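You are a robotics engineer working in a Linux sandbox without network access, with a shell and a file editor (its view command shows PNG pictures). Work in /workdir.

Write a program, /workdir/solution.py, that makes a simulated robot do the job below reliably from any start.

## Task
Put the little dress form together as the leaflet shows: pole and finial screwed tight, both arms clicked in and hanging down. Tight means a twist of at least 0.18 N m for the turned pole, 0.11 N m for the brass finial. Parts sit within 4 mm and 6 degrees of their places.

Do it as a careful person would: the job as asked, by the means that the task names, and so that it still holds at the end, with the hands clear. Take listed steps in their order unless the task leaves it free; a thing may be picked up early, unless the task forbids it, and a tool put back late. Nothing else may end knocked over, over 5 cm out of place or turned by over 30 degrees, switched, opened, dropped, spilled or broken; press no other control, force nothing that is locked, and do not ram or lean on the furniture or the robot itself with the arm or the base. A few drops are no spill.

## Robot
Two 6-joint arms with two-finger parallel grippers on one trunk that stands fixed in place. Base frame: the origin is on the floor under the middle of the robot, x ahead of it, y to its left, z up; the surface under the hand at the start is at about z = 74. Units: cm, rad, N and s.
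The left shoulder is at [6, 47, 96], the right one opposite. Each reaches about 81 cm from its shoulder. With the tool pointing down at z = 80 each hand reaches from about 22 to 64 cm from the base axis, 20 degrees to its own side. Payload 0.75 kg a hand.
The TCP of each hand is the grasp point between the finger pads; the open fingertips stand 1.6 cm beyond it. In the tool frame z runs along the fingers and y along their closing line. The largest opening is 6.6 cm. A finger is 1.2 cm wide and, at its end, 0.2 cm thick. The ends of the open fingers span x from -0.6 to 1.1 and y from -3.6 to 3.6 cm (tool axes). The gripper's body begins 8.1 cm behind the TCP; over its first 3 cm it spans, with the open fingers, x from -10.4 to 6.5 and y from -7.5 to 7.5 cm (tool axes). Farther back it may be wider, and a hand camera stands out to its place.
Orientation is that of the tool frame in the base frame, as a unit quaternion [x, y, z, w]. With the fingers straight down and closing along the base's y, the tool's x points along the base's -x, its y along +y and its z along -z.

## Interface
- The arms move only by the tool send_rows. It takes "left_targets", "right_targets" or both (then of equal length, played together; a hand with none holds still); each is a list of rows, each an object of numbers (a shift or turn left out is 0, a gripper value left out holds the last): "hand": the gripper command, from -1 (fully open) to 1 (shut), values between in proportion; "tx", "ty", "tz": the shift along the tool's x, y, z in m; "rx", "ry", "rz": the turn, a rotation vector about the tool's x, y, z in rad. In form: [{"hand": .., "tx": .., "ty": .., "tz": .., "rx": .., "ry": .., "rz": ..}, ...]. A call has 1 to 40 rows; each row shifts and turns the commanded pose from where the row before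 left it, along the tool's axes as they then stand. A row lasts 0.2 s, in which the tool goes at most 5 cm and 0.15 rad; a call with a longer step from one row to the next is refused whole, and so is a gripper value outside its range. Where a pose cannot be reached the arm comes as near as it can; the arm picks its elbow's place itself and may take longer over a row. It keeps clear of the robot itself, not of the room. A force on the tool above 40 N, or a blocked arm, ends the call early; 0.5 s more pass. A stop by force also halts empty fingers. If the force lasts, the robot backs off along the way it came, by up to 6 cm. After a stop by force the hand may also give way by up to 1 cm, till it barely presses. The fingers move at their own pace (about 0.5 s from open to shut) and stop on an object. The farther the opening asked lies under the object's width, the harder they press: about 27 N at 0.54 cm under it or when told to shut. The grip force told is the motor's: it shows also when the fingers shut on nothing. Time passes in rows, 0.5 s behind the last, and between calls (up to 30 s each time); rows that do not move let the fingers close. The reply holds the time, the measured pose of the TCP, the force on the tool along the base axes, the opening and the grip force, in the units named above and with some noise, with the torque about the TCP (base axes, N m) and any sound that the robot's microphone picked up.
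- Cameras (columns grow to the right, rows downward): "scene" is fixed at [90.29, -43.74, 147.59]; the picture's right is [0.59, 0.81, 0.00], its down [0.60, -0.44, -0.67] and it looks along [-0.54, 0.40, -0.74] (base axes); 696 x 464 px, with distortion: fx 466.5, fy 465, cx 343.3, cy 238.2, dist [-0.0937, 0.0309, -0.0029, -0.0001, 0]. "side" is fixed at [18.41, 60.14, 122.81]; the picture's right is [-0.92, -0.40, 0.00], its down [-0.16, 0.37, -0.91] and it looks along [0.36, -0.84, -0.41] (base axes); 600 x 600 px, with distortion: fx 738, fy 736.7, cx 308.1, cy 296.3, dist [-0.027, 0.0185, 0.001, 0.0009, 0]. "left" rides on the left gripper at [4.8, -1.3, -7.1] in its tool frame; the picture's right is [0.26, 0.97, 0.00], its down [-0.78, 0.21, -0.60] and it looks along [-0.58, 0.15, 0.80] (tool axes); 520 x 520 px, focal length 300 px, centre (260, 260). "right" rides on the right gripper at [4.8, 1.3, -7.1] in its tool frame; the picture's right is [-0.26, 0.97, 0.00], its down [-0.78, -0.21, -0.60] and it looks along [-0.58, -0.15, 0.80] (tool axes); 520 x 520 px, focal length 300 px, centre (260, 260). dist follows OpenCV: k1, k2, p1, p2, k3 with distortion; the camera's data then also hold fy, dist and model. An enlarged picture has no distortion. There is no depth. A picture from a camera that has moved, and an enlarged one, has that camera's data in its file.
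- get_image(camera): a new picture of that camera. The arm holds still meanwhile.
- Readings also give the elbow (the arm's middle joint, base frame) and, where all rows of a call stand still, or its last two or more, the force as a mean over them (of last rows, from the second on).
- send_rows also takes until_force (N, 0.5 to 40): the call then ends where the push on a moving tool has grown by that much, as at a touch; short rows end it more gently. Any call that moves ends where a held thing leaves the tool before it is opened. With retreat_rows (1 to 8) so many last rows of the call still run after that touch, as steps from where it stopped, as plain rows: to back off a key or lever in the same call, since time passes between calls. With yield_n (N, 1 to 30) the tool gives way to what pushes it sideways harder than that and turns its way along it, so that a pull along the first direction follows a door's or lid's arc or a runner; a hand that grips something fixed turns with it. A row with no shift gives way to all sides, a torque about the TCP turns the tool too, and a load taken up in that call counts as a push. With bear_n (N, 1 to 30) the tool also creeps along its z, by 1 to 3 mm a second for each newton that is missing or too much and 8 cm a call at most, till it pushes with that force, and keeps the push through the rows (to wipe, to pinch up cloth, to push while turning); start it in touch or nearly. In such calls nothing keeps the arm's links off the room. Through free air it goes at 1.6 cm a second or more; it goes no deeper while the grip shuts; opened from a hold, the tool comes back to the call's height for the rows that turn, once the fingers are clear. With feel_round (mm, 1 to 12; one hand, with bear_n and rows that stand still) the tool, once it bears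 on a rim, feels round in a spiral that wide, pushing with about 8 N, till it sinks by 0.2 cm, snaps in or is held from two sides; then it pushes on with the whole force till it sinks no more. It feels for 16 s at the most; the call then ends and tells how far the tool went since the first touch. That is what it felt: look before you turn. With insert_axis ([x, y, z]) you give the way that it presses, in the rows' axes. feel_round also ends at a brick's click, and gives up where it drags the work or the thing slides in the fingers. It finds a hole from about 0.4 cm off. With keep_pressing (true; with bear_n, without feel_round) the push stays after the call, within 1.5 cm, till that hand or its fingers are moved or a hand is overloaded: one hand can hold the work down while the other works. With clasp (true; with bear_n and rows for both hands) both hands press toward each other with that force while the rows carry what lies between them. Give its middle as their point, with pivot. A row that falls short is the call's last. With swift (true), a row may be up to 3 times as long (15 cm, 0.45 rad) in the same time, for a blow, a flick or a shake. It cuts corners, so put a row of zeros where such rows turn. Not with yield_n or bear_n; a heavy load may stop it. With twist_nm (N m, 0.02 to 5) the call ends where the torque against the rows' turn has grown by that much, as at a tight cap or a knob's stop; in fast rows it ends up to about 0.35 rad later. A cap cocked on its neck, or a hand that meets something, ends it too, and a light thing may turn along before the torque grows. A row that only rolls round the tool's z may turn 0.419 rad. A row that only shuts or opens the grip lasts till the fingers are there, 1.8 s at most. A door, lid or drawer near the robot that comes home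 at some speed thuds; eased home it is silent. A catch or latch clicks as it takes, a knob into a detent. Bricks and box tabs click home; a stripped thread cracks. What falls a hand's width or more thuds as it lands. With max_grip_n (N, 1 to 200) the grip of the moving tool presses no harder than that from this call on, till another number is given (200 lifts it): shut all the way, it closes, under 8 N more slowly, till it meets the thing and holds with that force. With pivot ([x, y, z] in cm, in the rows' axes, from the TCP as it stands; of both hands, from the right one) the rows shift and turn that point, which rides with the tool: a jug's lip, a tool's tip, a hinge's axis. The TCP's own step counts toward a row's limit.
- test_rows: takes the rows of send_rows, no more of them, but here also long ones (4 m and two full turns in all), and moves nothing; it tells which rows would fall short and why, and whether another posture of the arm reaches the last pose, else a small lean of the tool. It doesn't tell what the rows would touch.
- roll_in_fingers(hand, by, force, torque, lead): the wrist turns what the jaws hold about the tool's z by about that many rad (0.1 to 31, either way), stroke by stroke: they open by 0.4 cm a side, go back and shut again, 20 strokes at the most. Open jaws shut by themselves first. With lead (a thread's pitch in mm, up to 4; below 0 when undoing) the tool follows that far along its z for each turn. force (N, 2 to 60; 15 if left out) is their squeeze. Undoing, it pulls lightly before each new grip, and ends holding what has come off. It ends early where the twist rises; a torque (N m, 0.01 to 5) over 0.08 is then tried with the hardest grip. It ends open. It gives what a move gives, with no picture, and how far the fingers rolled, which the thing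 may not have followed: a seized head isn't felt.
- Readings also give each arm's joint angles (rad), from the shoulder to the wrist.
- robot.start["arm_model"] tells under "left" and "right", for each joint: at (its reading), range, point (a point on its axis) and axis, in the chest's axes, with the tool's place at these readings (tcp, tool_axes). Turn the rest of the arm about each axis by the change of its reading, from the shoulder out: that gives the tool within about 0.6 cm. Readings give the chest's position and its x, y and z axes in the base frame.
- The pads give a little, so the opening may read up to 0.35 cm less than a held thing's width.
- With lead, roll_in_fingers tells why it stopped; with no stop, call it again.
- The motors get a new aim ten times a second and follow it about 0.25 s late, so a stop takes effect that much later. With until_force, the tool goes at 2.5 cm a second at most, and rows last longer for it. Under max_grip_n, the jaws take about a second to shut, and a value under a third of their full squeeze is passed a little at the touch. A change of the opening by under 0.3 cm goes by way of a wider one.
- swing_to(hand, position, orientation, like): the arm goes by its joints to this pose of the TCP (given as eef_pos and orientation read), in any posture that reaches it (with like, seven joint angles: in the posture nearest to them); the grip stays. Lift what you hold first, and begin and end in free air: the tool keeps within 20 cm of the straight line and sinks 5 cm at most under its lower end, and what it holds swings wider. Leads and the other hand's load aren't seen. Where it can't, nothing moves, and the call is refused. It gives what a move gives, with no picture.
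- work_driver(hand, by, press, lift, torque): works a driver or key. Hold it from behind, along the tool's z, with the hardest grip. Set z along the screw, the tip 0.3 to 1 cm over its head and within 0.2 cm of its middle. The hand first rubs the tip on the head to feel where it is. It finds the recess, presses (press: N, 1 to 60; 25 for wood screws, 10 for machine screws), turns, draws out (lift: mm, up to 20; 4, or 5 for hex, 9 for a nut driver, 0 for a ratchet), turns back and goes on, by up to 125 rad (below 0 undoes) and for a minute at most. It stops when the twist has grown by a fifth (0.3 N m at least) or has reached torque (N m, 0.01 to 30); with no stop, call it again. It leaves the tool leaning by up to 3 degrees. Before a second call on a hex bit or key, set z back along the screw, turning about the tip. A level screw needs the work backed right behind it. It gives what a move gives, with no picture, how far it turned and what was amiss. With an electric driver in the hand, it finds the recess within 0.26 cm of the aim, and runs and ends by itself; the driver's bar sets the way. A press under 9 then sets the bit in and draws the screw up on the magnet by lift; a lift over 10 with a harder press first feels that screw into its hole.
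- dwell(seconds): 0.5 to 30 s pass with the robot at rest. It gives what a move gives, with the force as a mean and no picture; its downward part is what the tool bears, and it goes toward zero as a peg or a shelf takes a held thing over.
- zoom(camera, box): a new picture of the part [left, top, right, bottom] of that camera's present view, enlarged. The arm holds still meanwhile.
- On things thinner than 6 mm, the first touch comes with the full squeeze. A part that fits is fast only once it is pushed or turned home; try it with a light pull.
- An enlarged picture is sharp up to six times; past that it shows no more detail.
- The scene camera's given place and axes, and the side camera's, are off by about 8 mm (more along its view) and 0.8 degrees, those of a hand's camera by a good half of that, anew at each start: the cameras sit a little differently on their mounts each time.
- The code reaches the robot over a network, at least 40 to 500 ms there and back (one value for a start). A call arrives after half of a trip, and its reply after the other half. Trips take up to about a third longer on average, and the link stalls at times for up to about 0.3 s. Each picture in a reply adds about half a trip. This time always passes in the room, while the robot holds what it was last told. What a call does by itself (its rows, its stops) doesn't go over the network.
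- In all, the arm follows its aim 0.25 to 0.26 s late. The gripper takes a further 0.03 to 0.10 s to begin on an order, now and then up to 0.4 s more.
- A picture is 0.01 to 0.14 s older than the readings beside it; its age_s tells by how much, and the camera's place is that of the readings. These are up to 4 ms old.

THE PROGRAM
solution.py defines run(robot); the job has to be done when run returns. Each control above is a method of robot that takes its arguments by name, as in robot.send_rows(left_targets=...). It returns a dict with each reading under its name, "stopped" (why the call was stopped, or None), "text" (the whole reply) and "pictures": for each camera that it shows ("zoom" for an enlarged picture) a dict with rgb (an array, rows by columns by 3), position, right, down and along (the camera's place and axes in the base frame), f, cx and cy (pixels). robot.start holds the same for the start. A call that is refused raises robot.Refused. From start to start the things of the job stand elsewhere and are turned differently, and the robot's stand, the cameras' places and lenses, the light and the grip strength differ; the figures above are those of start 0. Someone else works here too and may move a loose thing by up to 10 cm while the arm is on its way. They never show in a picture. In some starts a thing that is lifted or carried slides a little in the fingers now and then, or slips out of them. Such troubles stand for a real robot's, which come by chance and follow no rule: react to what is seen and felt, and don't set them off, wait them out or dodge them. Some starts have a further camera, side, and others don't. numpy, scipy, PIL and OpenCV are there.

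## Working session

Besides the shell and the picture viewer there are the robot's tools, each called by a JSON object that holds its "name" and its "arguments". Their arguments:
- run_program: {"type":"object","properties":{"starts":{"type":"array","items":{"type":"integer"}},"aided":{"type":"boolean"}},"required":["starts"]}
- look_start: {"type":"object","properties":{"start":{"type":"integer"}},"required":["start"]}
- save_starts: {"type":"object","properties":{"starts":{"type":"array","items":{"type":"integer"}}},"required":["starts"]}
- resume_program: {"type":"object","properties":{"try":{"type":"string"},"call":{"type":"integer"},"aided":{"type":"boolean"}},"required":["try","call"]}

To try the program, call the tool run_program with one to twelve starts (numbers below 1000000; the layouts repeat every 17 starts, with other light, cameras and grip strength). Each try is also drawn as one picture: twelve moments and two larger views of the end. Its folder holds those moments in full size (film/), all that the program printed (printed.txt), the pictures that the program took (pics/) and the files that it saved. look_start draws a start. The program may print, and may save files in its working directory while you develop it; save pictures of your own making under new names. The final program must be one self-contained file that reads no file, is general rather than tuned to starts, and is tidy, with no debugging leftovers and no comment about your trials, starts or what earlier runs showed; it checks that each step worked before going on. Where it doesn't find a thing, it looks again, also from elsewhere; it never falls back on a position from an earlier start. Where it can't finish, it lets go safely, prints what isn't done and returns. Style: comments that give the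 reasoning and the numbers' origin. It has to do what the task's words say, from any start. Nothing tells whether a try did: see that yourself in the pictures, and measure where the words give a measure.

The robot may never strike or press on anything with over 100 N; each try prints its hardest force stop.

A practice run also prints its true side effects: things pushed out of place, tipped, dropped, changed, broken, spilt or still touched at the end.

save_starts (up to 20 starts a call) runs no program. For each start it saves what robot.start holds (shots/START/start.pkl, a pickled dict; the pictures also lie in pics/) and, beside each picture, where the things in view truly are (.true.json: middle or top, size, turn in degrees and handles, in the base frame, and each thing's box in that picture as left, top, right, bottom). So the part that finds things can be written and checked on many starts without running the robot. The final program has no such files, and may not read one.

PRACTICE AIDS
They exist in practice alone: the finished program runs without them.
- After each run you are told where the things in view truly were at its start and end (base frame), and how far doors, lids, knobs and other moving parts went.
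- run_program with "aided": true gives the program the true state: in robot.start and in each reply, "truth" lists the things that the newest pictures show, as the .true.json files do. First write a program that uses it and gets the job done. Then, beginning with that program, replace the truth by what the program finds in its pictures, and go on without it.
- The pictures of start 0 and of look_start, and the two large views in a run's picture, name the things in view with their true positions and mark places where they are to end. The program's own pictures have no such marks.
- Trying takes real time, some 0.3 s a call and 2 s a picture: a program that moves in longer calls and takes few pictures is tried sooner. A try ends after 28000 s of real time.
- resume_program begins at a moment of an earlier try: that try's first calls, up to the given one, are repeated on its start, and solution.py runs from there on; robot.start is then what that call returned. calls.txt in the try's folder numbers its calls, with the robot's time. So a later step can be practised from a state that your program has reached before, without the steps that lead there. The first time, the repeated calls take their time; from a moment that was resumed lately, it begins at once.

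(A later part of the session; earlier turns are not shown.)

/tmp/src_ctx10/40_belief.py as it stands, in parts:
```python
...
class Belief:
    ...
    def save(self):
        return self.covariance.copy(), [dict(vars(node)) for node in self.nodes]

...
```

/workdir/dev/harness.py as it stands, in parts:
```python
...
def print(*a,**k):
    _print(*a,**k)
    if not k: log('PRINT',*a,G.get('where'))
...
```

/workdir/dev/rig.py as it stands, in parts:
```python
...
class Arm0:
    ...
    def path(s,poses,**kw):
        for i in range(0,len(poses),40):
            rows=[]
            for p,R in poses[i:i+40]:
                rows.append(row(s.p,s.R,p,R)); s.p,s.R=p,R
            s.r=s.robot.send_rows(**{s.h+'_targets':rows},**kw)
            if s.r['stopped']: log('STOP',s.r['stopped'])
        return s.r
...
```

View /workdir/runs/047_start130/film.png

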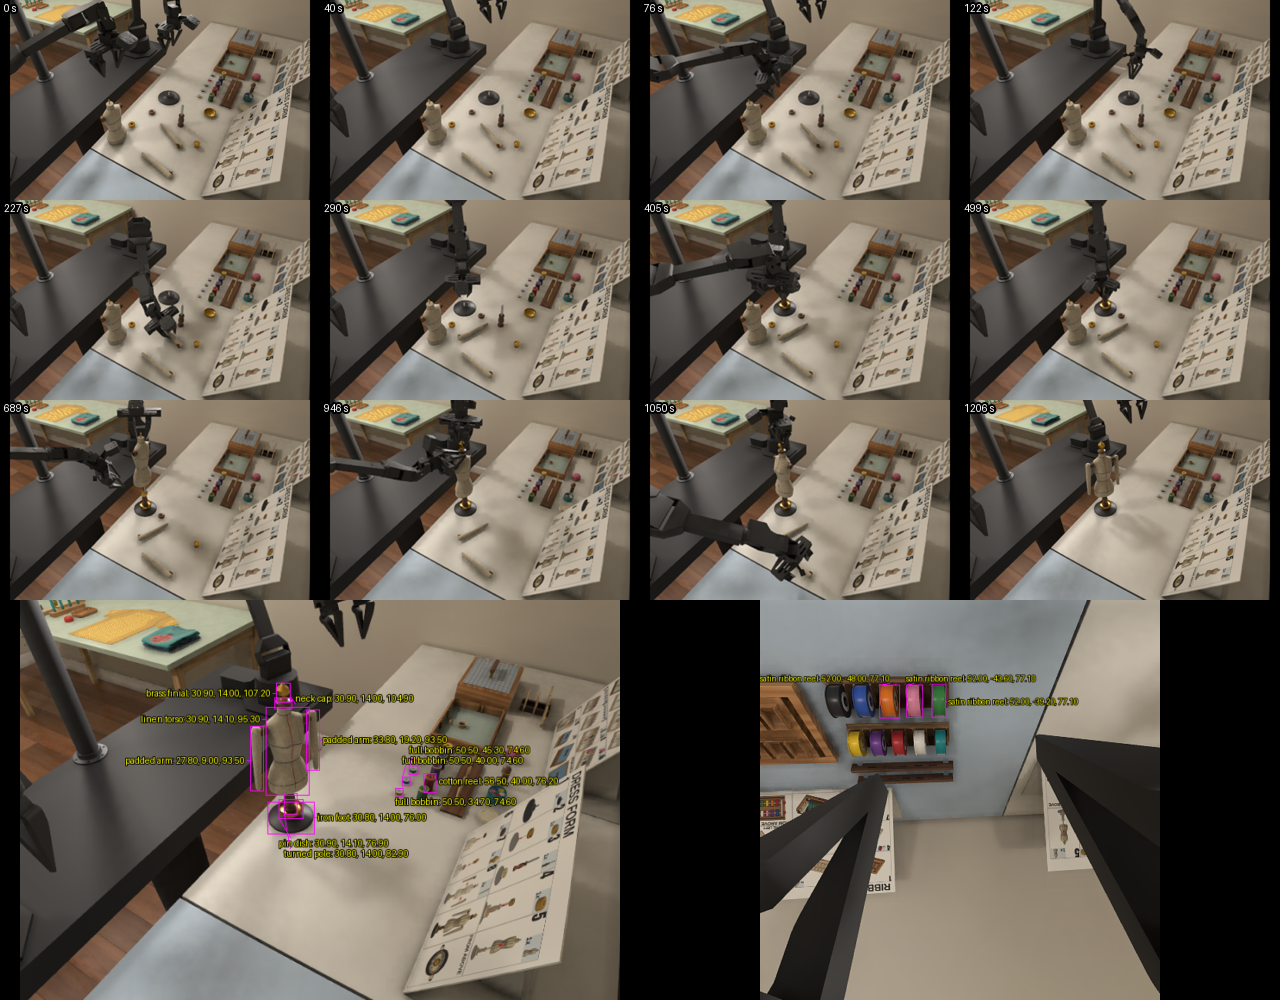

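View /workdir/runs/047_start135/film.png

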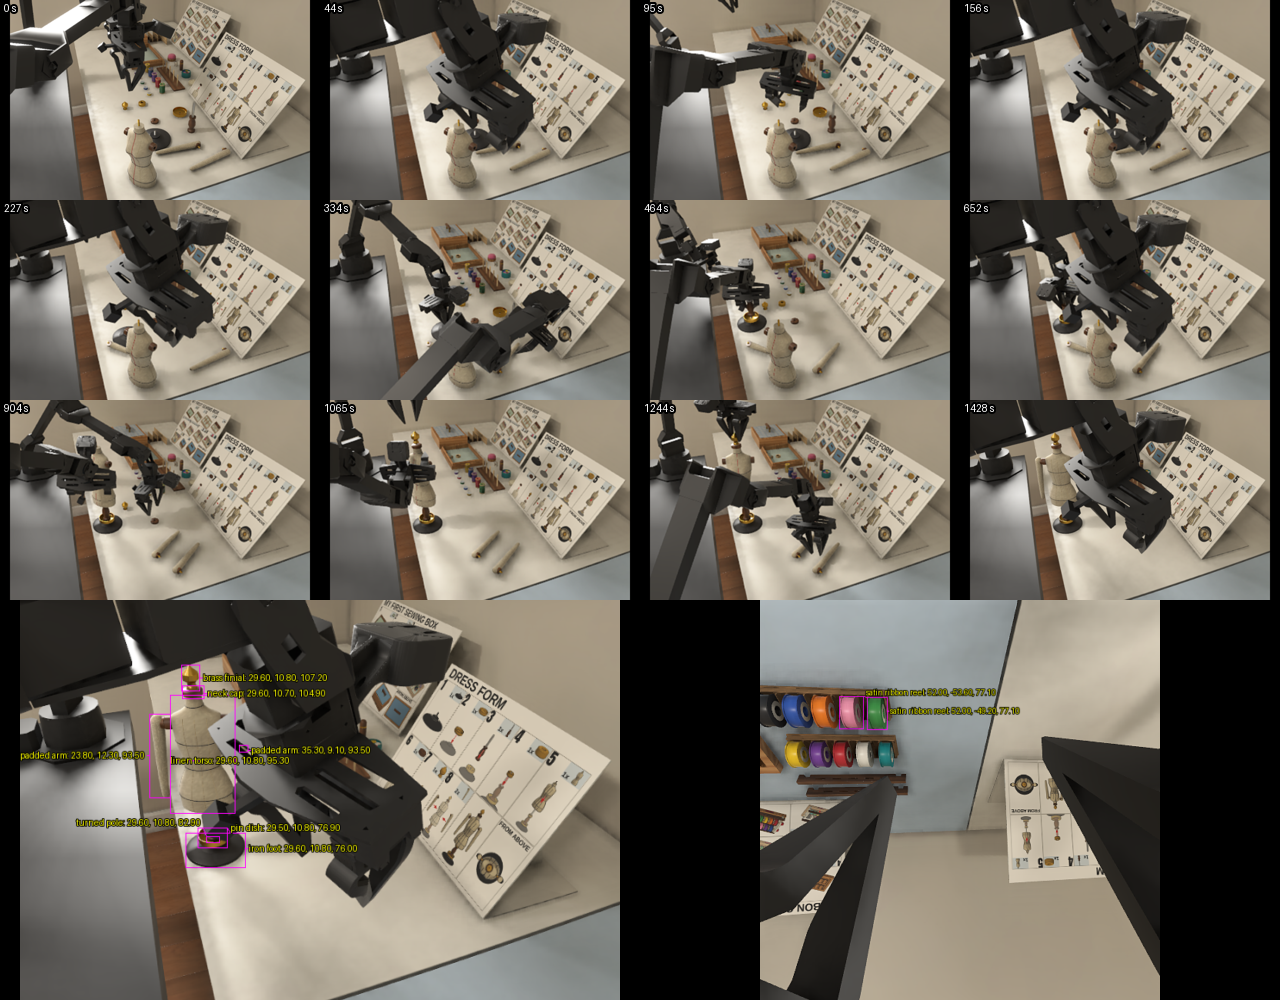

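```bash
cd /workdir; cat src/85_fitting.py src/87_screwing.py
```

```text
# ---------------------------------------------------------------------------------------------
# Fitting: bringing a held part onto its stud or into its hole
# ---------------------------------------------------------------------------------------------
class Fitter(Carrier):
    def offer(self, hand, mate, out):
        """The tool's pose that holds its part `out` cm off the seat; a round part keeps its turn."""
        part, seat = hand.held, mate.base.pose @ shifted(mate.seat, mate.out * out)
        if part not in self.arms:
            seat = frame(seat[:3, 3], turn_between(part.pose[:3, 2], seat[:3, 2]) @ part.pose[:3, :3])
        return self.tool_for(hand, seat)

    def standing_out(self, part, mate):
        """How far the part is off its seat: along the way in, and aside."""
        off = (inverse(mate.base.pose) @ part.pose)[:3, 3] - mate.seat[:3, 3]
        return off @ mate.out, np.linalg.norm(np.cross(off, mate.out))

    def seated(self, part, mate, within=0.3):
        """The task allows 4 mm and 6 degrees; a quarter of that is kept for the error of the look."""
        return self.standing_out(part, mate)[0] < within and \
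            angle_between(part.pose[:3, 2], mate.base.pose[:3, 2]) < 4.5 * DEG

    def watch(self, hand, mate):
        """Bring the other hand's camera up, looking as nearly along the line on which the fingers
        close as they allow: a held part can swivel about that line."""
        self.sight.look(hand.camera, hand.held, mate.base)
        observer, mouth = self.room.other(hand), carry(mate.base.pose, mate.mouth)
        side = hand.pose[:3, 1] * np.sign(hand.pose[:3, 1] @ (observer.shoulder - mouth))
        return self.sight.aim(observer, mouth + np.outer([-0.5, 0, 0.5], UP), 20,
                              from_about(heading(side), 20 * DEG), but=[mate.base, hand.held], part=hand.held)

    @staticmethod
    def round_joint(part, mate):
        """Points that a picture of the joint should take in."""
        mouth = carry(mate.base.pose, mate.mouth)
        return np.vstack([part.corners, mouth + (2.5 + 0.3 * part.size) * np.vstack([np.eye(3), -np.eye(3)])])

    def look_at_mate(self, camera, part, mate):
        """True if the part shows and its base does not belie it. A held part may have slid or
        swivelled between the pads since the last look, but not across them."""
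        if isinstance(part.parent, Linkage):
            self.belief.loosen(part.slot, [0.15, 0.02, 0.15, 0.01, 0.03, 0.01])
        for _ in range(2):
            # A touch shifts the foot, and sways the torso on its rod.
            self.belief.loosen(self.foot.slot, [0.04, 0.04, 0, 0, 0, 0])
            if mate.base is self.torso:
                self.belief.loosen(self.torso.slot, [0.02, 0.02, 0.02, 0.004, 0.004, 0])
            part_seen, base_seen = self.sight.look(camera, part, mate.base, points=self.round_joint(part, mate))
            if part_seen and base_seen is not False:
                return True
        return False

    def insert(self, hand, mate):
        """Peck: come down lightly, and if the part lands beside the mouth, lift it and look again.
        Pressing on would swivel it in the fingers. The watching camera is least sure of the
        distance, so the hand's own looks across that, and later pecks aim beyond and short."""
        part, camera = hand.held, self.room.other(hand).camera
        for beyond in (0, 0, 0.2, -0.2, 0.35, -0.35):
            hand.glide(self.offer(hand, mate, mate.entry + 1.6))
            hand.way_out = hand.pose
            hand.feed(self.offer(hand, mate, mate.entry + 1.2), gain=0.8)
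            if not self.look_at_mate(camera, part, mate):
                raise Trouble(f"the {part.name} is not seen over the {mate.base.name}")
            self.sight.look(hand.camera, part, mate.base, points=self.round_joint(part, mate))
            aside = beyond * level(heading(part.centre - camera.pose[:3, 3]))
            for out in (0.9, 0.65, 0.4):
                hand.feed(shifted(self.offer(hand, mate, mate.entry + out), aside))
            hand.push(shifted(self.offer(hand, mate, mate.entry - 0.8), aside), 3.5, 0.25, 0.3)
            # A thread holds as soon as it is on, so there the arm's readings have to do if the look fails.
            seen = self.look_at_mate(camera, part, mate) or mate.loose > 0
            if seen and self.standing_out(part, mate)[0] < max(mate.entry - 0.35, (mate.entry + mate.loose) / 2):
                return
        raise Trouble(f"the {part.name} does not go onto the {mate.base.name}")

    def mount(self, part):
        """Set a round part onto its stud. One that has stuck there is drawn off and set on anew."""
        mate = self.mates[part]
        approach = mate.entry + 2

        def goals():
            return [(0, mate.base.pose @ mate.seat @ frame(R=about(2, yaw))) for yaw in YAWS]

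        def chooser():
            return self.choose(part, self.grasps(part), goals(), approach, self.hands, True)

        move = self.arrange(part, chooser) if part.parent is None else chooser()
        if move is None:
            raise Trouble(f"no hand gets at the {part.name}")
        hand, camera, moves = move.hand, self.room.other(move.hand).camera, []
        if part.parent is None:
            self.take(part, move)
            moves = self.deliveries(hand, goals(), approach, True)
            moves = unlike(self.bring(hand, moves), moves)
        else:
            self.close_on(hand, part, move.grasp, move.taking)
            self.attach(hand, part, move.grasp)
            hand.way_out = self.offer(hand, mate, mate.entry + 1.6)
        while not self.watch(hand, mate):
            if not moves:
                raise Trouble(f"no camera gets a view of the {mate.base.name}")
            moves = unlike(self.bring(hand, moves), moves)
        if mate.base is self.torso:
            self.belief.loosen(self.torso.slot, [0.1] * 3 + [0.003] * 3)
        if not self.look_at_mate(camera, part, mate):
            raise Trouble(f"the {part.name} is not seen over the {mate.base.name}")
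        self.insert(hand, mate)
        for force in (4.5, 7, 9):
            hand.push(self.offer(hand, mate, -1.0), force, 0.4)
            self.look_at_mate(camera, part, mate)
            out = self.standing_out(part, mate)[0] - mate.loose
            if out < 0.3:
                break
        if out > max(mate.entry / 2, 0.3):
            raise Trouble(f"the {part.name} sticks on the {mate.base.name}")
        seat = mate.base.pose @ shifted(mate.seat, mate.out * mate.loose)
        seat[:3, :3] = turn_between(part.pose[:3, 2], seat[:3, 2]) @ part.pose[:3, :3]
        hand.relax()
        self.let_go(hand, mate.base, seat, [0.04, 0.04, 0.1 + abs(out), 0.01, 0.01, 0.05])
        self.confirm(self.room.other(hand), part, mate, mate.loose + 0.3)

    def view_mate(self, hand, part, mate, swing=0.0):
        """Bring a free hand's camera up for a look at the joint from that hand's side."""
        seat = (mate.base.pose @ mate.seat)[:3, 3]
        self.sight.aim(hand, seat + UP, 20, from_about(heading(hand.shoulder - seat) + swing, 20 * DEG),
                       but=[part, mate.base], part=part)

    def confirm(self, hand, part, mate, within=0.3):
        """See that the part sits on its seat. If no view shows it there at all, it counts as lost,
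        unless the whole form has been shifted."""
        for swing in (0.6, -0.6, None):
            if self.look_at_mate(hand.camera, part, mate):
                break
            if swing is None:
                if self.sight.look(hand.camera, part.root) != [False]:
                    part.lose()
                raise Trouble(f"the {part.name} is not seen on the {mate.base.name}")
            self.view_mate(hand, part, mate, swing)
        if not self.seated(part, mate, within):
            raise Trouble(f"the {part.name} does not sit right on the {mate.base.name}")
# ---------------------------------------------------------------------------------------------
# Screwing: long strokes of the last joint, with the fingers straight down the part's axis
# ---------------------------------------------------------------------------------------------
ROLLS = np.linspace(-2.9, 2.9, 30)


class Screwer(Fitter):
    def over(self, part, R):
        """The tool on the part's axis at its holding height, turned about like R."""
        height, _, beyond = HOLDS[part.name]
        return frame(carry(part.pose, UP * (height + beyond)), turn_between(R[:, 2], -UP) @ R)

    def straddle(self, hand, part):
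        """Lower the open fingers round a part that stands on the stack."""
        tool = self.over(part, tool_axes(heading(part.centre - hand.shoulder)))
        rise = carry(part.pose, part.points)[:, 2].max() + TIP + 0.8 - tool[2, 3]
        postures = hand.postures(tool)[:1] + hand.postures(shifted(tool, UP * rise), 0.02)[:1]
        if len(postures) < 2:
            raise Trouble(f"the {hand.side} arm does not reach over the {part.name}")
        self.go(hand, [np.r_[postures[0][:5], roll] for roll in ROLLS[::3]] + postures, HOLDS[part.name][1] + 1.6)
        if not self.sight.look(hand.camera, part, part.parent)[0]:
            raise Trouble(f"the {part.name} is not seen on its stud")
        hand.settle(shifted(self.over(part, hand.pose[:3, :3]), UP * rise), 0.3, 1)
        hand.glide(self.over(part, hand.pose[:3, :3]))

    def sweep(self, hand):
        """The widest range through which the last joint can turn in this posture."""
        postures = np.c_[np.tile(hand.joints[:5], (len(ROLLS), 1)), ROLLS]
        # The other hand's fingers may be just under these, round the torso's neck.
        free = (self.room.clearance(hand, postures, None, [], self.stack()) > 0.2) & (roomy(postures) > 0.3) \
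            & (self.room.clearance(hand, postures, None, [], [*self.stack(), self.room.other(hand)]) > 0.7)
        runs = [ROLLS[list(run)] for ok, run in itertools.groupby(range(len(ROLLS)), free.__getitem__) if ok]
        run = max(runs, key=len, default=[])
        if len(run) < 6:
            raise Trouble(f"the {hand.side} hand has no room to turn")
        return run[0], run[-1]

    def regrip(self, hand, part, roll, squeeze):
        """Open a little, turn the empty fingers to `roll`, centre them and grip again.
        Returns the twist that the empty turn took."""
        hand.grip(HOLDS[part.name][1] + 1.0)
        way = np.sign(roll - hand.joints[5])
        hand.roll(roll - hand.joints[5])
        friction = way * hand.moment[2]
        self.belief.loosen(self.foot.slot, [0.15, 0.15, 0, 0, 0, 0])
        self.belief.loosen(part.slot, [0, 0, 0.08, 0, 0, 0])
        if self.sight.look(hand.camera, part, part.parent) == [False, False]:
            raise Trouble(f"the {part.name} is not between the fingers")
        hand.settle(self.over(part, hand.pose[:3, :3]), 0.12, 2)
        hand.grip(0, squeeze)
        self.check_grip(hand, part)
        return friction

    @staticmethod
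    def check_grip(hand, part):
        if abs(hand.gap - HOLDS[part.name][1]) > 0.4:
            raise Trouble(f"the fingers are {hand.gap:.1f} cm apart on the {part.name}")

    def wrench(self, hand, twist):
        """Turn on in small steps, since a stop lets the joint spring back, till the twist reads so
        high three times over. Returns the most that it did. It ends early where the twist falls
        off, for slipping fingers soon squeeze the part out sideways. Pressing down keeps the foot
        from turning on the table."""
        hand.feed(shifted(hand.pose, -UP * 0.25), UP, 0)
        twists, most = [0, 0], 0
        while len(twists) < 16 and most < twist and np.mean(twists[-3:]) > most - twist / 6:
            hand.roll(0.025)
            twists.append(hand.moment[2])
            most = max(most, np.mean(twists[-3:]))
        hand.relax()
        return most

    def screw(self, hand, part, tight, squeeze):
        """Turn the part in till the twist is well over `tight`. The reading includes the last
        joint's friction, which shows when the empty fingers turn back."""
        self.straddle(hand, part)
        low, high = self.sweep(hand)
        turned, frictions, margin, snug = 0.0, [], 1.45, False
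        while turned < 70:  # the threads take up to 6 turns, and the fingers slip a little
            frictions.append(self.regrip(hand, part, max(low, hand.joints[5] - 1.2) if snug else low, squeeze))
            if not snug:
                hand.feed(shifted(hand.pose, -UP * 0.15), UP, 0)
                snug = hand.roll(high - 0.25 - hand.joints[5], twist_nm=0.6 * tight)
                turned += hand.joints[5] - low
                self.check_grip(hand, part)
            if snug:
                friction = max(np.median(frictions), 0.03)
                twist = self.wrench(hand, 1.6 * tight + friction) - friction
                self.check_grip(hand, part)
                if twist >= margin * tight:
                    return self.release(hand, part)
                # Squeeze harder next time, and settle for a little less.
                turned, squeeze, margin = turned + 4, squeeze + 2, max(margin - 0.05, 1.25)
                snug = twist > 0.6 * tight
        raise Trouble(f"the {part.name} does not get tight")

    def steady(self, hand):
        """Hold the torso's neck from the side, under the cap, so that it cannot turn on its rod."""
        neck, options = carry(self.torso.pose, UP * 18.95), []
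        for pitch, swing in itertools.product((90, 100), range(-45, 46, 15)):
            R = tool_axes(heading(neck - hand.shoulder) + swing * DEG, pitch * DEG)
            tool = frame(neck - R[:, 2] * 1.1, R)
            rated = self.rate(hand, [tool @ frame((0, 0, -back)) for back in (0, 3, 7)], 4.8, [], self.stack())
            if rated:
                options.append((rated[0], Grasp(inverse(self.torso.pose) @ tool, 2.95, 0), rated[1]))
        if not options:
            raise Trouble(f"the {hand.side} arm does not reach the torso's neck")
        self.close_on(hand, self.torso, *min(options, key=lambda option: option[0])[1:])
        self.belief.loosen(self.torso.slot, [0.1, 0.1, 0.03, 0.007, 0.007, 0.02])
```

```bash
cd /workdir/runs; python3 - <<'EOF'
import glob,os,re
for r,(a,b) in (('047_start130',(380,640)),('047_start135',(430,720))):
    calls={int(l.split()[0]):(float(l.split()[1]),l.split()[3]) for l in open(r+'/calls.txt')}
    pics=sorted(os.path.basename(p) for p in glob.glob(r+'/pics/*.png'))
    print(r,len(pics),pics[:6],pics[-3:])
    print(' '.join(f"{c}:{t:.0f}{k[0]}" for c,(t,k) in calls.items() if a<t<b and k!='send_rows'))
EOF
cat 047_start130/pics/010*.json | head -30
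```

```text
047_start130 188 ['000_left.png', '000_right.png', '000_scene.png', '000_side.png', '006_zoom.png', '007_zoom.png'] ['752_zoom.png', '757_zoom.png', '760_zoom.png']
180:381g 182:384g 184:391z 187:394z 188:394g 197:402z 199:404z 203:409z 206:418z 210:425g 217:438g 225:454g 233:470g 241:485g 262:509z 263:510z 264:510z 265:511z 266:511z 267:511z 268:512z 269:513d 272:516d 276:523z 277:524z 279:527g 281:532z 286:541g 307:568z 308:568z 309:568z 312:585z 316:590z 325:600z 327:607z 329:614z 332:617z 333:617z 342:626z
047_start135 197 ['000_left.png', '000_right.png', '000_scene.png', '000_side.png', '006_zoom.png', '008_zoom.png'] ['810_zoom.png', '815_zoom.png', '817_zoom.png']
203:434g 206:447g 208:453z 211:457z 212:457g 220:466z 223:469z 224:470g 233:479z 236:482z 240:487z 243:500z 247:507g 255:522g 263:538g 270:552g 276:565d 280:572d 285:585z 286:586z 288:589g 290:595g 293:605g 295:611g 298:625z 303:634g 324:668z 325:668z 326:669z 328:679z 332:684z 339:694z 342:708z 344:715z 347:718z 348:719zcat: '047_start130/pics/010*.json': No such file or directory
```

```bash
cd /workdir/runs; cat > /tmp/pp.py <<'EOF'
import sys,glob,os
from PIL import Image,ImageDraw
r=glob.glob('/workdir/runs/'+sys.argv[1]+'*')[0]; a,b=int(sys.argv[2]),int(sys.argv[3])
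ps=[p for p in sorted(glob.glob(r+'/pics/*.png')) if a<=int(os.path.basename(p).split('_')[0])<=b]
W=260;n=5
S=Image.new('RGB',(W*n,W*((len(ps)+n-1)//n)))
for i,p in enumerate(ps):
    im=Image.open(p).convert('RGB');im.thumbnail((W,W));ImageDraw.Draw(im).text((2,2),os.path.basename(p),fill=(255,255,0));S.paste(im,(i%n*W,i//n*W))
S.save(sys.argv[4] if len(sys.argv)>4 else '/tmp/s.png');print(len(ps))
EOF
python3 /tmp/pp.py 047_start130 205 305 /tmp/s1.png; python3 /tmp/pp.py 047_start135 245 325 /tmp/s2.png
```

```text
22
14
```

View /tmp/s1.png

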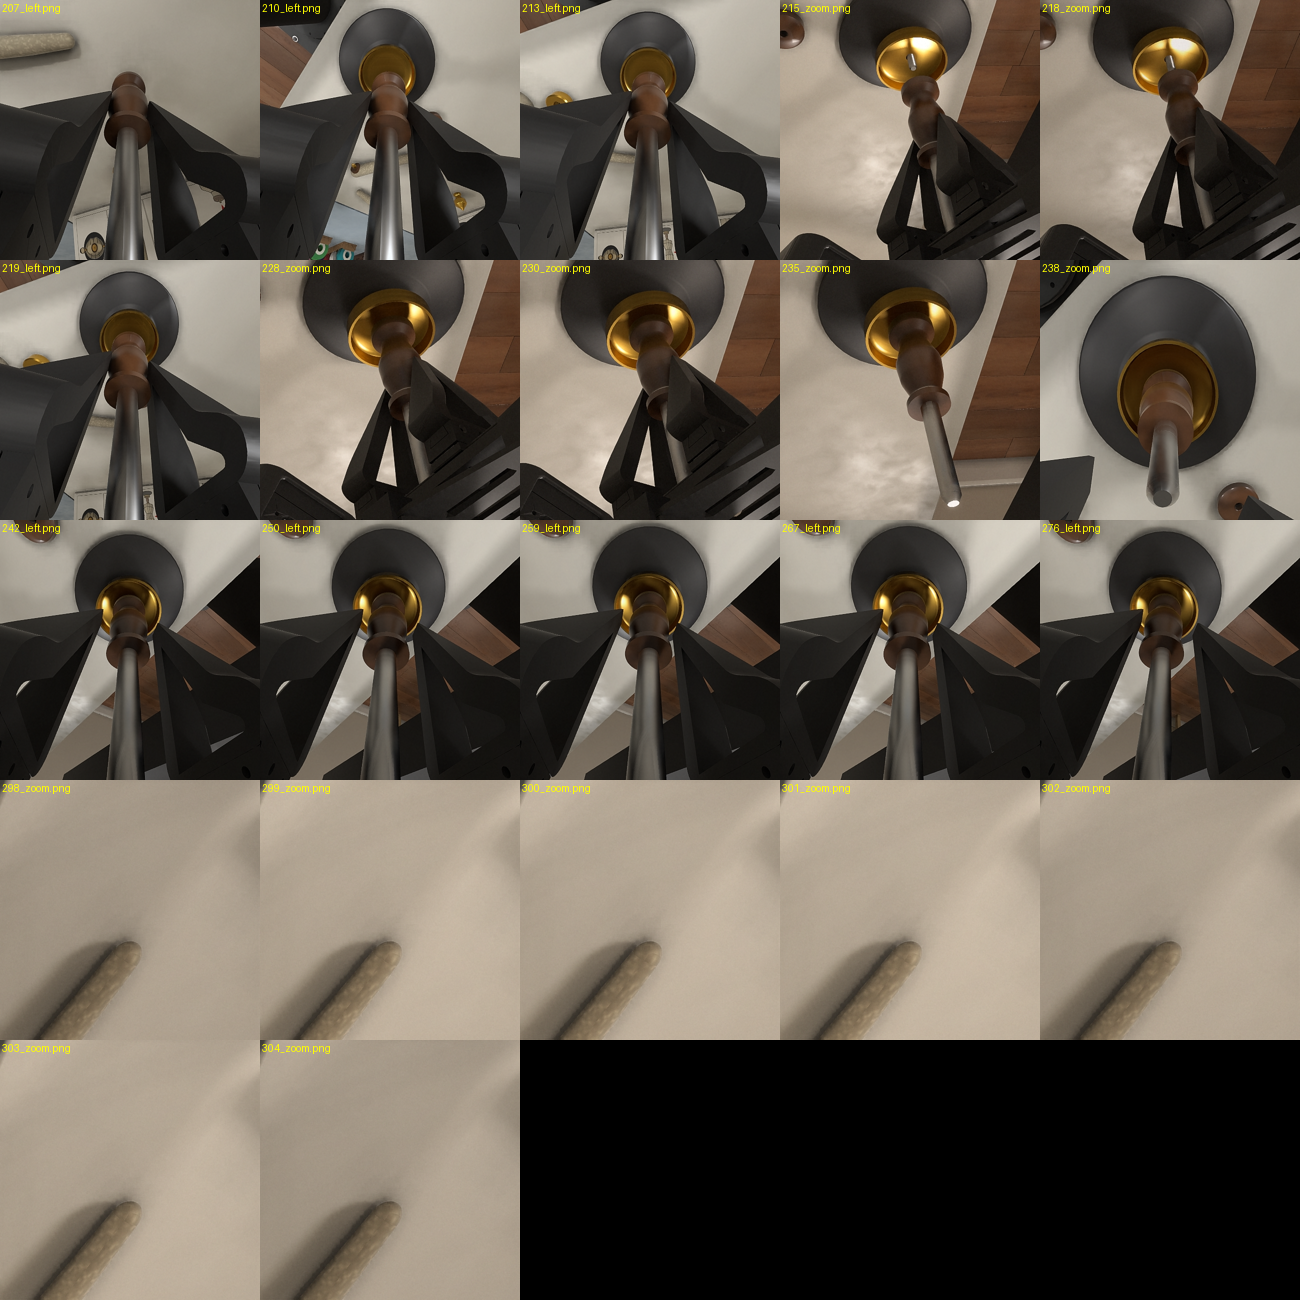

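View /tmp/s2.png

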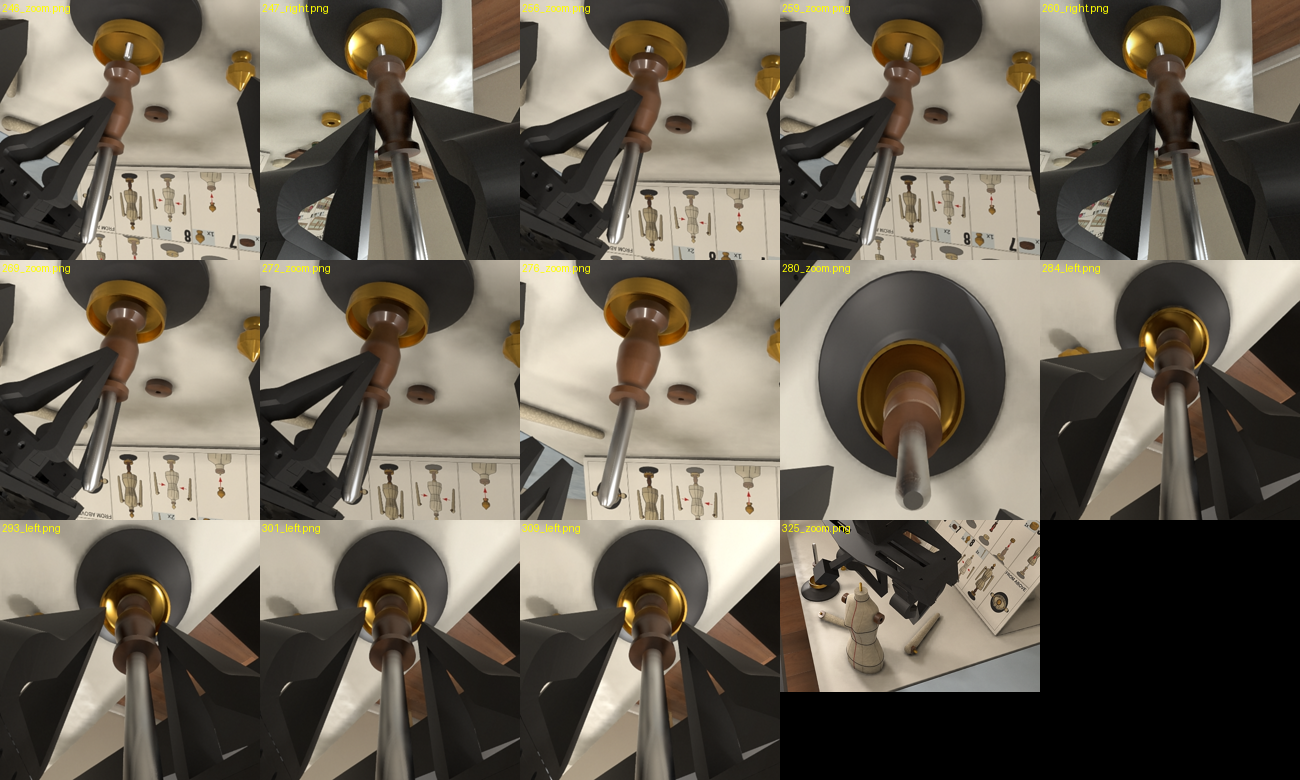

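```bash
cd /workdir; sed -n 1,142p src/70_sight.py; sed -n 60,100p src/80_skills.py
```

```text
# ---------------------------------------------------------------------------------------------
# Sight: aiming a camera, and feeding what it shows to the belief
# ---------------------------------------------------------------------------------------------
FOUND_PRIOR = np.diag([0.25, 0.25, 0.1, 0.015, 0.015, 0.1]) ** 2  # of a guess from a search
PROPPED_PRIOR = np.diag([0.5, 0.5, 0.5, 0.15, 0.15, 0.15]) ** 2  # half the steps between such guesses


class Sight:
    def __init__(self, robot, belief, room):
        self.robot, self.belief, self.room, self.newest = robot, belief, room, None
        self.fixed = [Camera(belief, None, camera_pose(picture), [0.8] * 3 + [0.012] * 3, name, robot)
                      for name, picture in robot.start["pictures"].items() if name not in SHOULDER]

    def snap(self, camera, points=None, border=0.0):
        """A new picture, enlarged to the points and `border` cm round them if they are given."""
        lens, name, box_ = camera.preview(), camera.name, None
        if points is not None:
            pixel = np.clip(lens.project(points), 0, lens.size)
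            border = border * lens.focal / np.linalg.norm(np.mean(points, 0) - lens.eye)
            # Enlarged pictures keep the camera's proportions, and are sharp up to six times.
            part = max(((np.ptp(pixel, axis=0) + 2 * border) / lens.size).max(), 1 / 6)
            if part < 0.85:
                half = lens.size * part / 2
                middle = np.clip((pixel.min(0) + pixel.max(0)) / 2, half, lens.size - half)
                box_ = [int(round(v)) for v in np.r_[middle - half, middle + half]]
        if box_ is None:
            picture = self.robot.get_image(camera=name)["pictures"][name]
        else:
            picture = self.robot.zoom(camera=name, box=box_)["pictures"]["zoom"]
        for hand in self.room.hands:
            if hand.camera is camera:
                hand.locate(camera_pose(picture) @ inverse(hand.mount), hand.joints, 0.01)
        view = self.newest = View(picture)
        view.camera, view.pose = camera, camera.pose
        view.joints = None if camera.parent is None else camera.parent.joints
        return view

    def relative(self, part, node):
        """How the part's pose, seen from a camera or another node, depends on the state."""
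        point = part.pose[:3, 3]
        return part.sensitivity(point) - node.sensitivity(point)

    def doubt(self, part, node, point=None):
        """The largest standard deviation of where a point of the part is, seen from node."""
        point = part.centre if point is None else point
        spread = self.belief.spread(part.sensitivity(point) - node.sensitivity(point))
        return np.sqrt(np.linalg.eigvalsh(spread[:3, :3])[-1])

    def fit(self, view, part):
        return Fit(view, part.solids, part.pose, self.belief.spread(self.relative(part, view.camera)),
                   self.room.screens(view.camera, [part]))

    def best_spin(self, view, part):
        """A fit finds a stuffed part's turn about its length only from within 0.1 rad or so.
        Where that is less certain, this tries one after the other for the most edges matched."""
        prior = self.belief.spread(self.relative(part, view.camera))
        spin = np.r_[0, 0, 0, (part.pose @ part.solids[0].pose)[:3, 2]]
        sd = np.sqrt(spin @ prior @ spin)
        if not part.stuffed or sd < 0.12:
            return 0.0
        prior = prior - np.outer(prior @ spin, prior @ spin) / (sd ** 2 + 0.08 ** 2)
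        screens, steps = self.room.screens(view.camera, [part]), min(int(2.8 * sd / 0.2), 15)

        def merit(angle):
            pose = part.spun(part.pose, angle)
            if angle and carry(pose, part.points)[:, 2].min() < TABLE_Z - 0.4:
                return -np.inf
            fit = Fit(view, part.solids, pose, prior, screens)
            return fit.count * (fit.support - 0.55) - 1.5 * (angle / sd) ** 2

        return max(np.arange(-steps, steps + 1) * 0.2, key=merit)

    def take_in(self, view, part, fit):
        """A whole fit may be off by 0.2 mm and 4 mrad, and its size tells the distance to 0.4 %."""
        along = np.r_[(part.pose[:3, 3] - view.eye) * 0.004, 0, 0, 0]
        slop = np.diag([0.02] * 3 + [0.004] * 3) ** 2 + np.outer(along, along)
        fade = np.linalg.inv(np.eye(6) + fit.information @ slop)
        self.belief.update(self.relative(part, view.camera), fade @ fit.information, fade @ fit.evidence)
        view.pose = view.camera.pose

    def measure(self, view, part):
        """True if the part shows where it is believed to be, False if not, None if it is hidden."""
        middle = view.project(part.centre)
        reach = part.size * view.focal / np.linalg.norm(part.centre - view.eye)
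        if (middle < -reach).any() or (middle > view.size + reach).any() or \
                (part.centre - view.eye) @ view.pose[:3, 2] < 2:
            return None
        view.pose, before = view.camera.pose, part.local
        part.local = part.spun(before, self.best_spin(view, part))
        fit = self.fit(view, part)
        verdict, doubt = bool(fit.support >= 0.62 and fit.surprise <= 35), self.doubt(part, view.camera)
        # A scrap of it tells nothing, unless it matches well where it was sure to be.
        if fit.count < (20 if fit.share > 0.25 else 60):
            verdict = (verdict and fit.count >= 25 and fit.support >= 0.7 and doubt < 0.3) or None
        # Where the search was wide, a partial match may well be something else.
        if verdict and doubt > 0.3 * part.girth and (fit.share < 0.7 or fit.support < 0.75):
            verdict = None
        if verdict:
            self.take_in(view, part, fit)
        else:
            part.local = before
        return verdict

    def measure_all(self, view, first=()):
        """Fit every known part. Large, hard and well-known ones go first and steady the others.
        If most of those then fail, the first match was a false one and is taken back."""
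        parts = sorted((p for p in self.room.parts if p.known),
                       key=lambda p: self.doubt(p, view.camera) / p.girth * (1 + 2 * p.stuffed) - 0.02 * (p in first))
        saved, loose = self.belief.save(), {p: self.doubt(p, view.camera) > 0.4 for p in parts}
        for _ in range(3):
            seen = {part: self.measure(view, part) for part in parts}
            shown = [part for part in parts if seen[part]]
            if not shown or not loose[shown[0]] or list(seen.values()).count(False) <= len(shown):
                return seen | {p: self.measure(view, p) for p in first if shown and p.known and seen[p] is None}
            self.belief.restore(saved)
            parts.append(parts.pop(parts.index(shown[0])))
        return dict.fromkeys(parts)

    def look(self, camera, *parts, points=None):
        """Take a picture of these parts, or of these points on them, and tell which showed.
        Those that are not quite in their places are sought round about."""
        if points is None:
            points = np.vstack([p.corners for p in parts])
        view = self.snap(camera, points, 0.6 + 2.5 * max(self.doubt(p, camera) for p in parts))
        before, roots = self.belief.save(), [p.root for p in parts]
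        seen = self.measure_all(view, parts)
        astray = [p for p in seen if seen[p] is False and p.root in roots]
        if astray:
            after = self.belief.save()
            self.belief.restore(before)
            for part in astray:
                if not any(p is not part and p.rides_on(part) for p in astray):
                    part.unsettle()
            again = self.measure_all(view, parts)
            if sum(map(bool, again.values())) > sum(map(bool, seen.values())):
                seen = again
            else:
                self.belief.restore(after)
        return [seen.get(part) for part in parts]

    def scan(self, camera, points=None):
        """Take a wide view, measure the known parts in it and make it ready for searching."""
                      self.collar: stacked(self.pole, 6.5, 12.6), self.torso: stacked(self.pole, 7.88, 12.6),
                      self.cap: stacked(self.torso, 20, 21.9), self.finial: stacked(self.torso, 21, 21.9, 0.46)}
        self.room = Room(self.hands, self.parts)
        self.sight = Sight(robot, self.belief, self.room)

    def socket(self, side):
        mouth = SOCKET * [side, 1, 1]
        return Mate(self.torso, frame(mouth, about(2, np.pi * (side > 0))), np.array([side, 0, 0.0]), PEG, mouth, 0.0)

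    def stack(self):
        return [part for part in self.parts if part.rides_on(self.foot)]

    def grasps(self, part, pitches=range(-180, 180, 10), hold=None):
        """Ways to hold a part across its axis, the fingers pitched against it by so many degrees.
        What lies is pinched from above, or with the hand leaning to a side."""
        upward, azimuths = (part.pose @ part.solids[0].pose)[2, :3], YAWS
        leans, play = ((ARM_LEAN, -ARM_LEAN), 1.1) if part in self.arms else ((0, 0.3, -0.3), 2.2)
        if abs(upward[2]) < 0.7:
            if part is self.torso:
                hold, pitches, leans = WAIST, [p for p in pitches if 50 <= abs(p) <= 120], (*leans, 0.55, -0.55)
            azimuths = heading(upward) + np.add.outer([0, np.pi], leans).ravel()
        height, width, beyond = hold or HOLDS[part.name]
        ground = TABLE_Z + (self.mates[self.dish].seat[2, 3] if part is self.foot else 0)
        grasps = []
        for pitch, azimuth in itertools.product(pitches, azimuths):
            R = tool_axes(azimuth, pitch * DEG)
            tool = part.pose @ part.solids[0].pose @ frame(UP * height - R[:, 2] * beyond, R)
            if tool[2, 2] < 0.05:
                # The fingertips stay off the ground, the lower one of a leaning hand only just.
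                aslant = abs(tool[2, 1]) * (width + play) / 2
                too_low = ground + max(0.22, 0.05 + aslant) - carry(tool, FINGERS[1].corners)[:, 2].min()
                local = inverse(part.pose) @ shifted(tool, UP * max(too_low, 0))
                if min(block.distance(carry(inverse(local), part.points)).min() for block in PALM) > 0.2:
                    lean = angle_between(tool[:3, 2], -UP)
                    cost = 0.3 * lean if part is self.torso else 1.2 * lean + 1.5 * aslant
                    if part in self.arms:
                        cost = 1.2 * abs(abs(pitch) - 90) * DEG + 0.2 * max(-6 - height, 0)
                    grasps.append(Grasp(local, width, cost, play))
        return grasps

    @staticmethod
```

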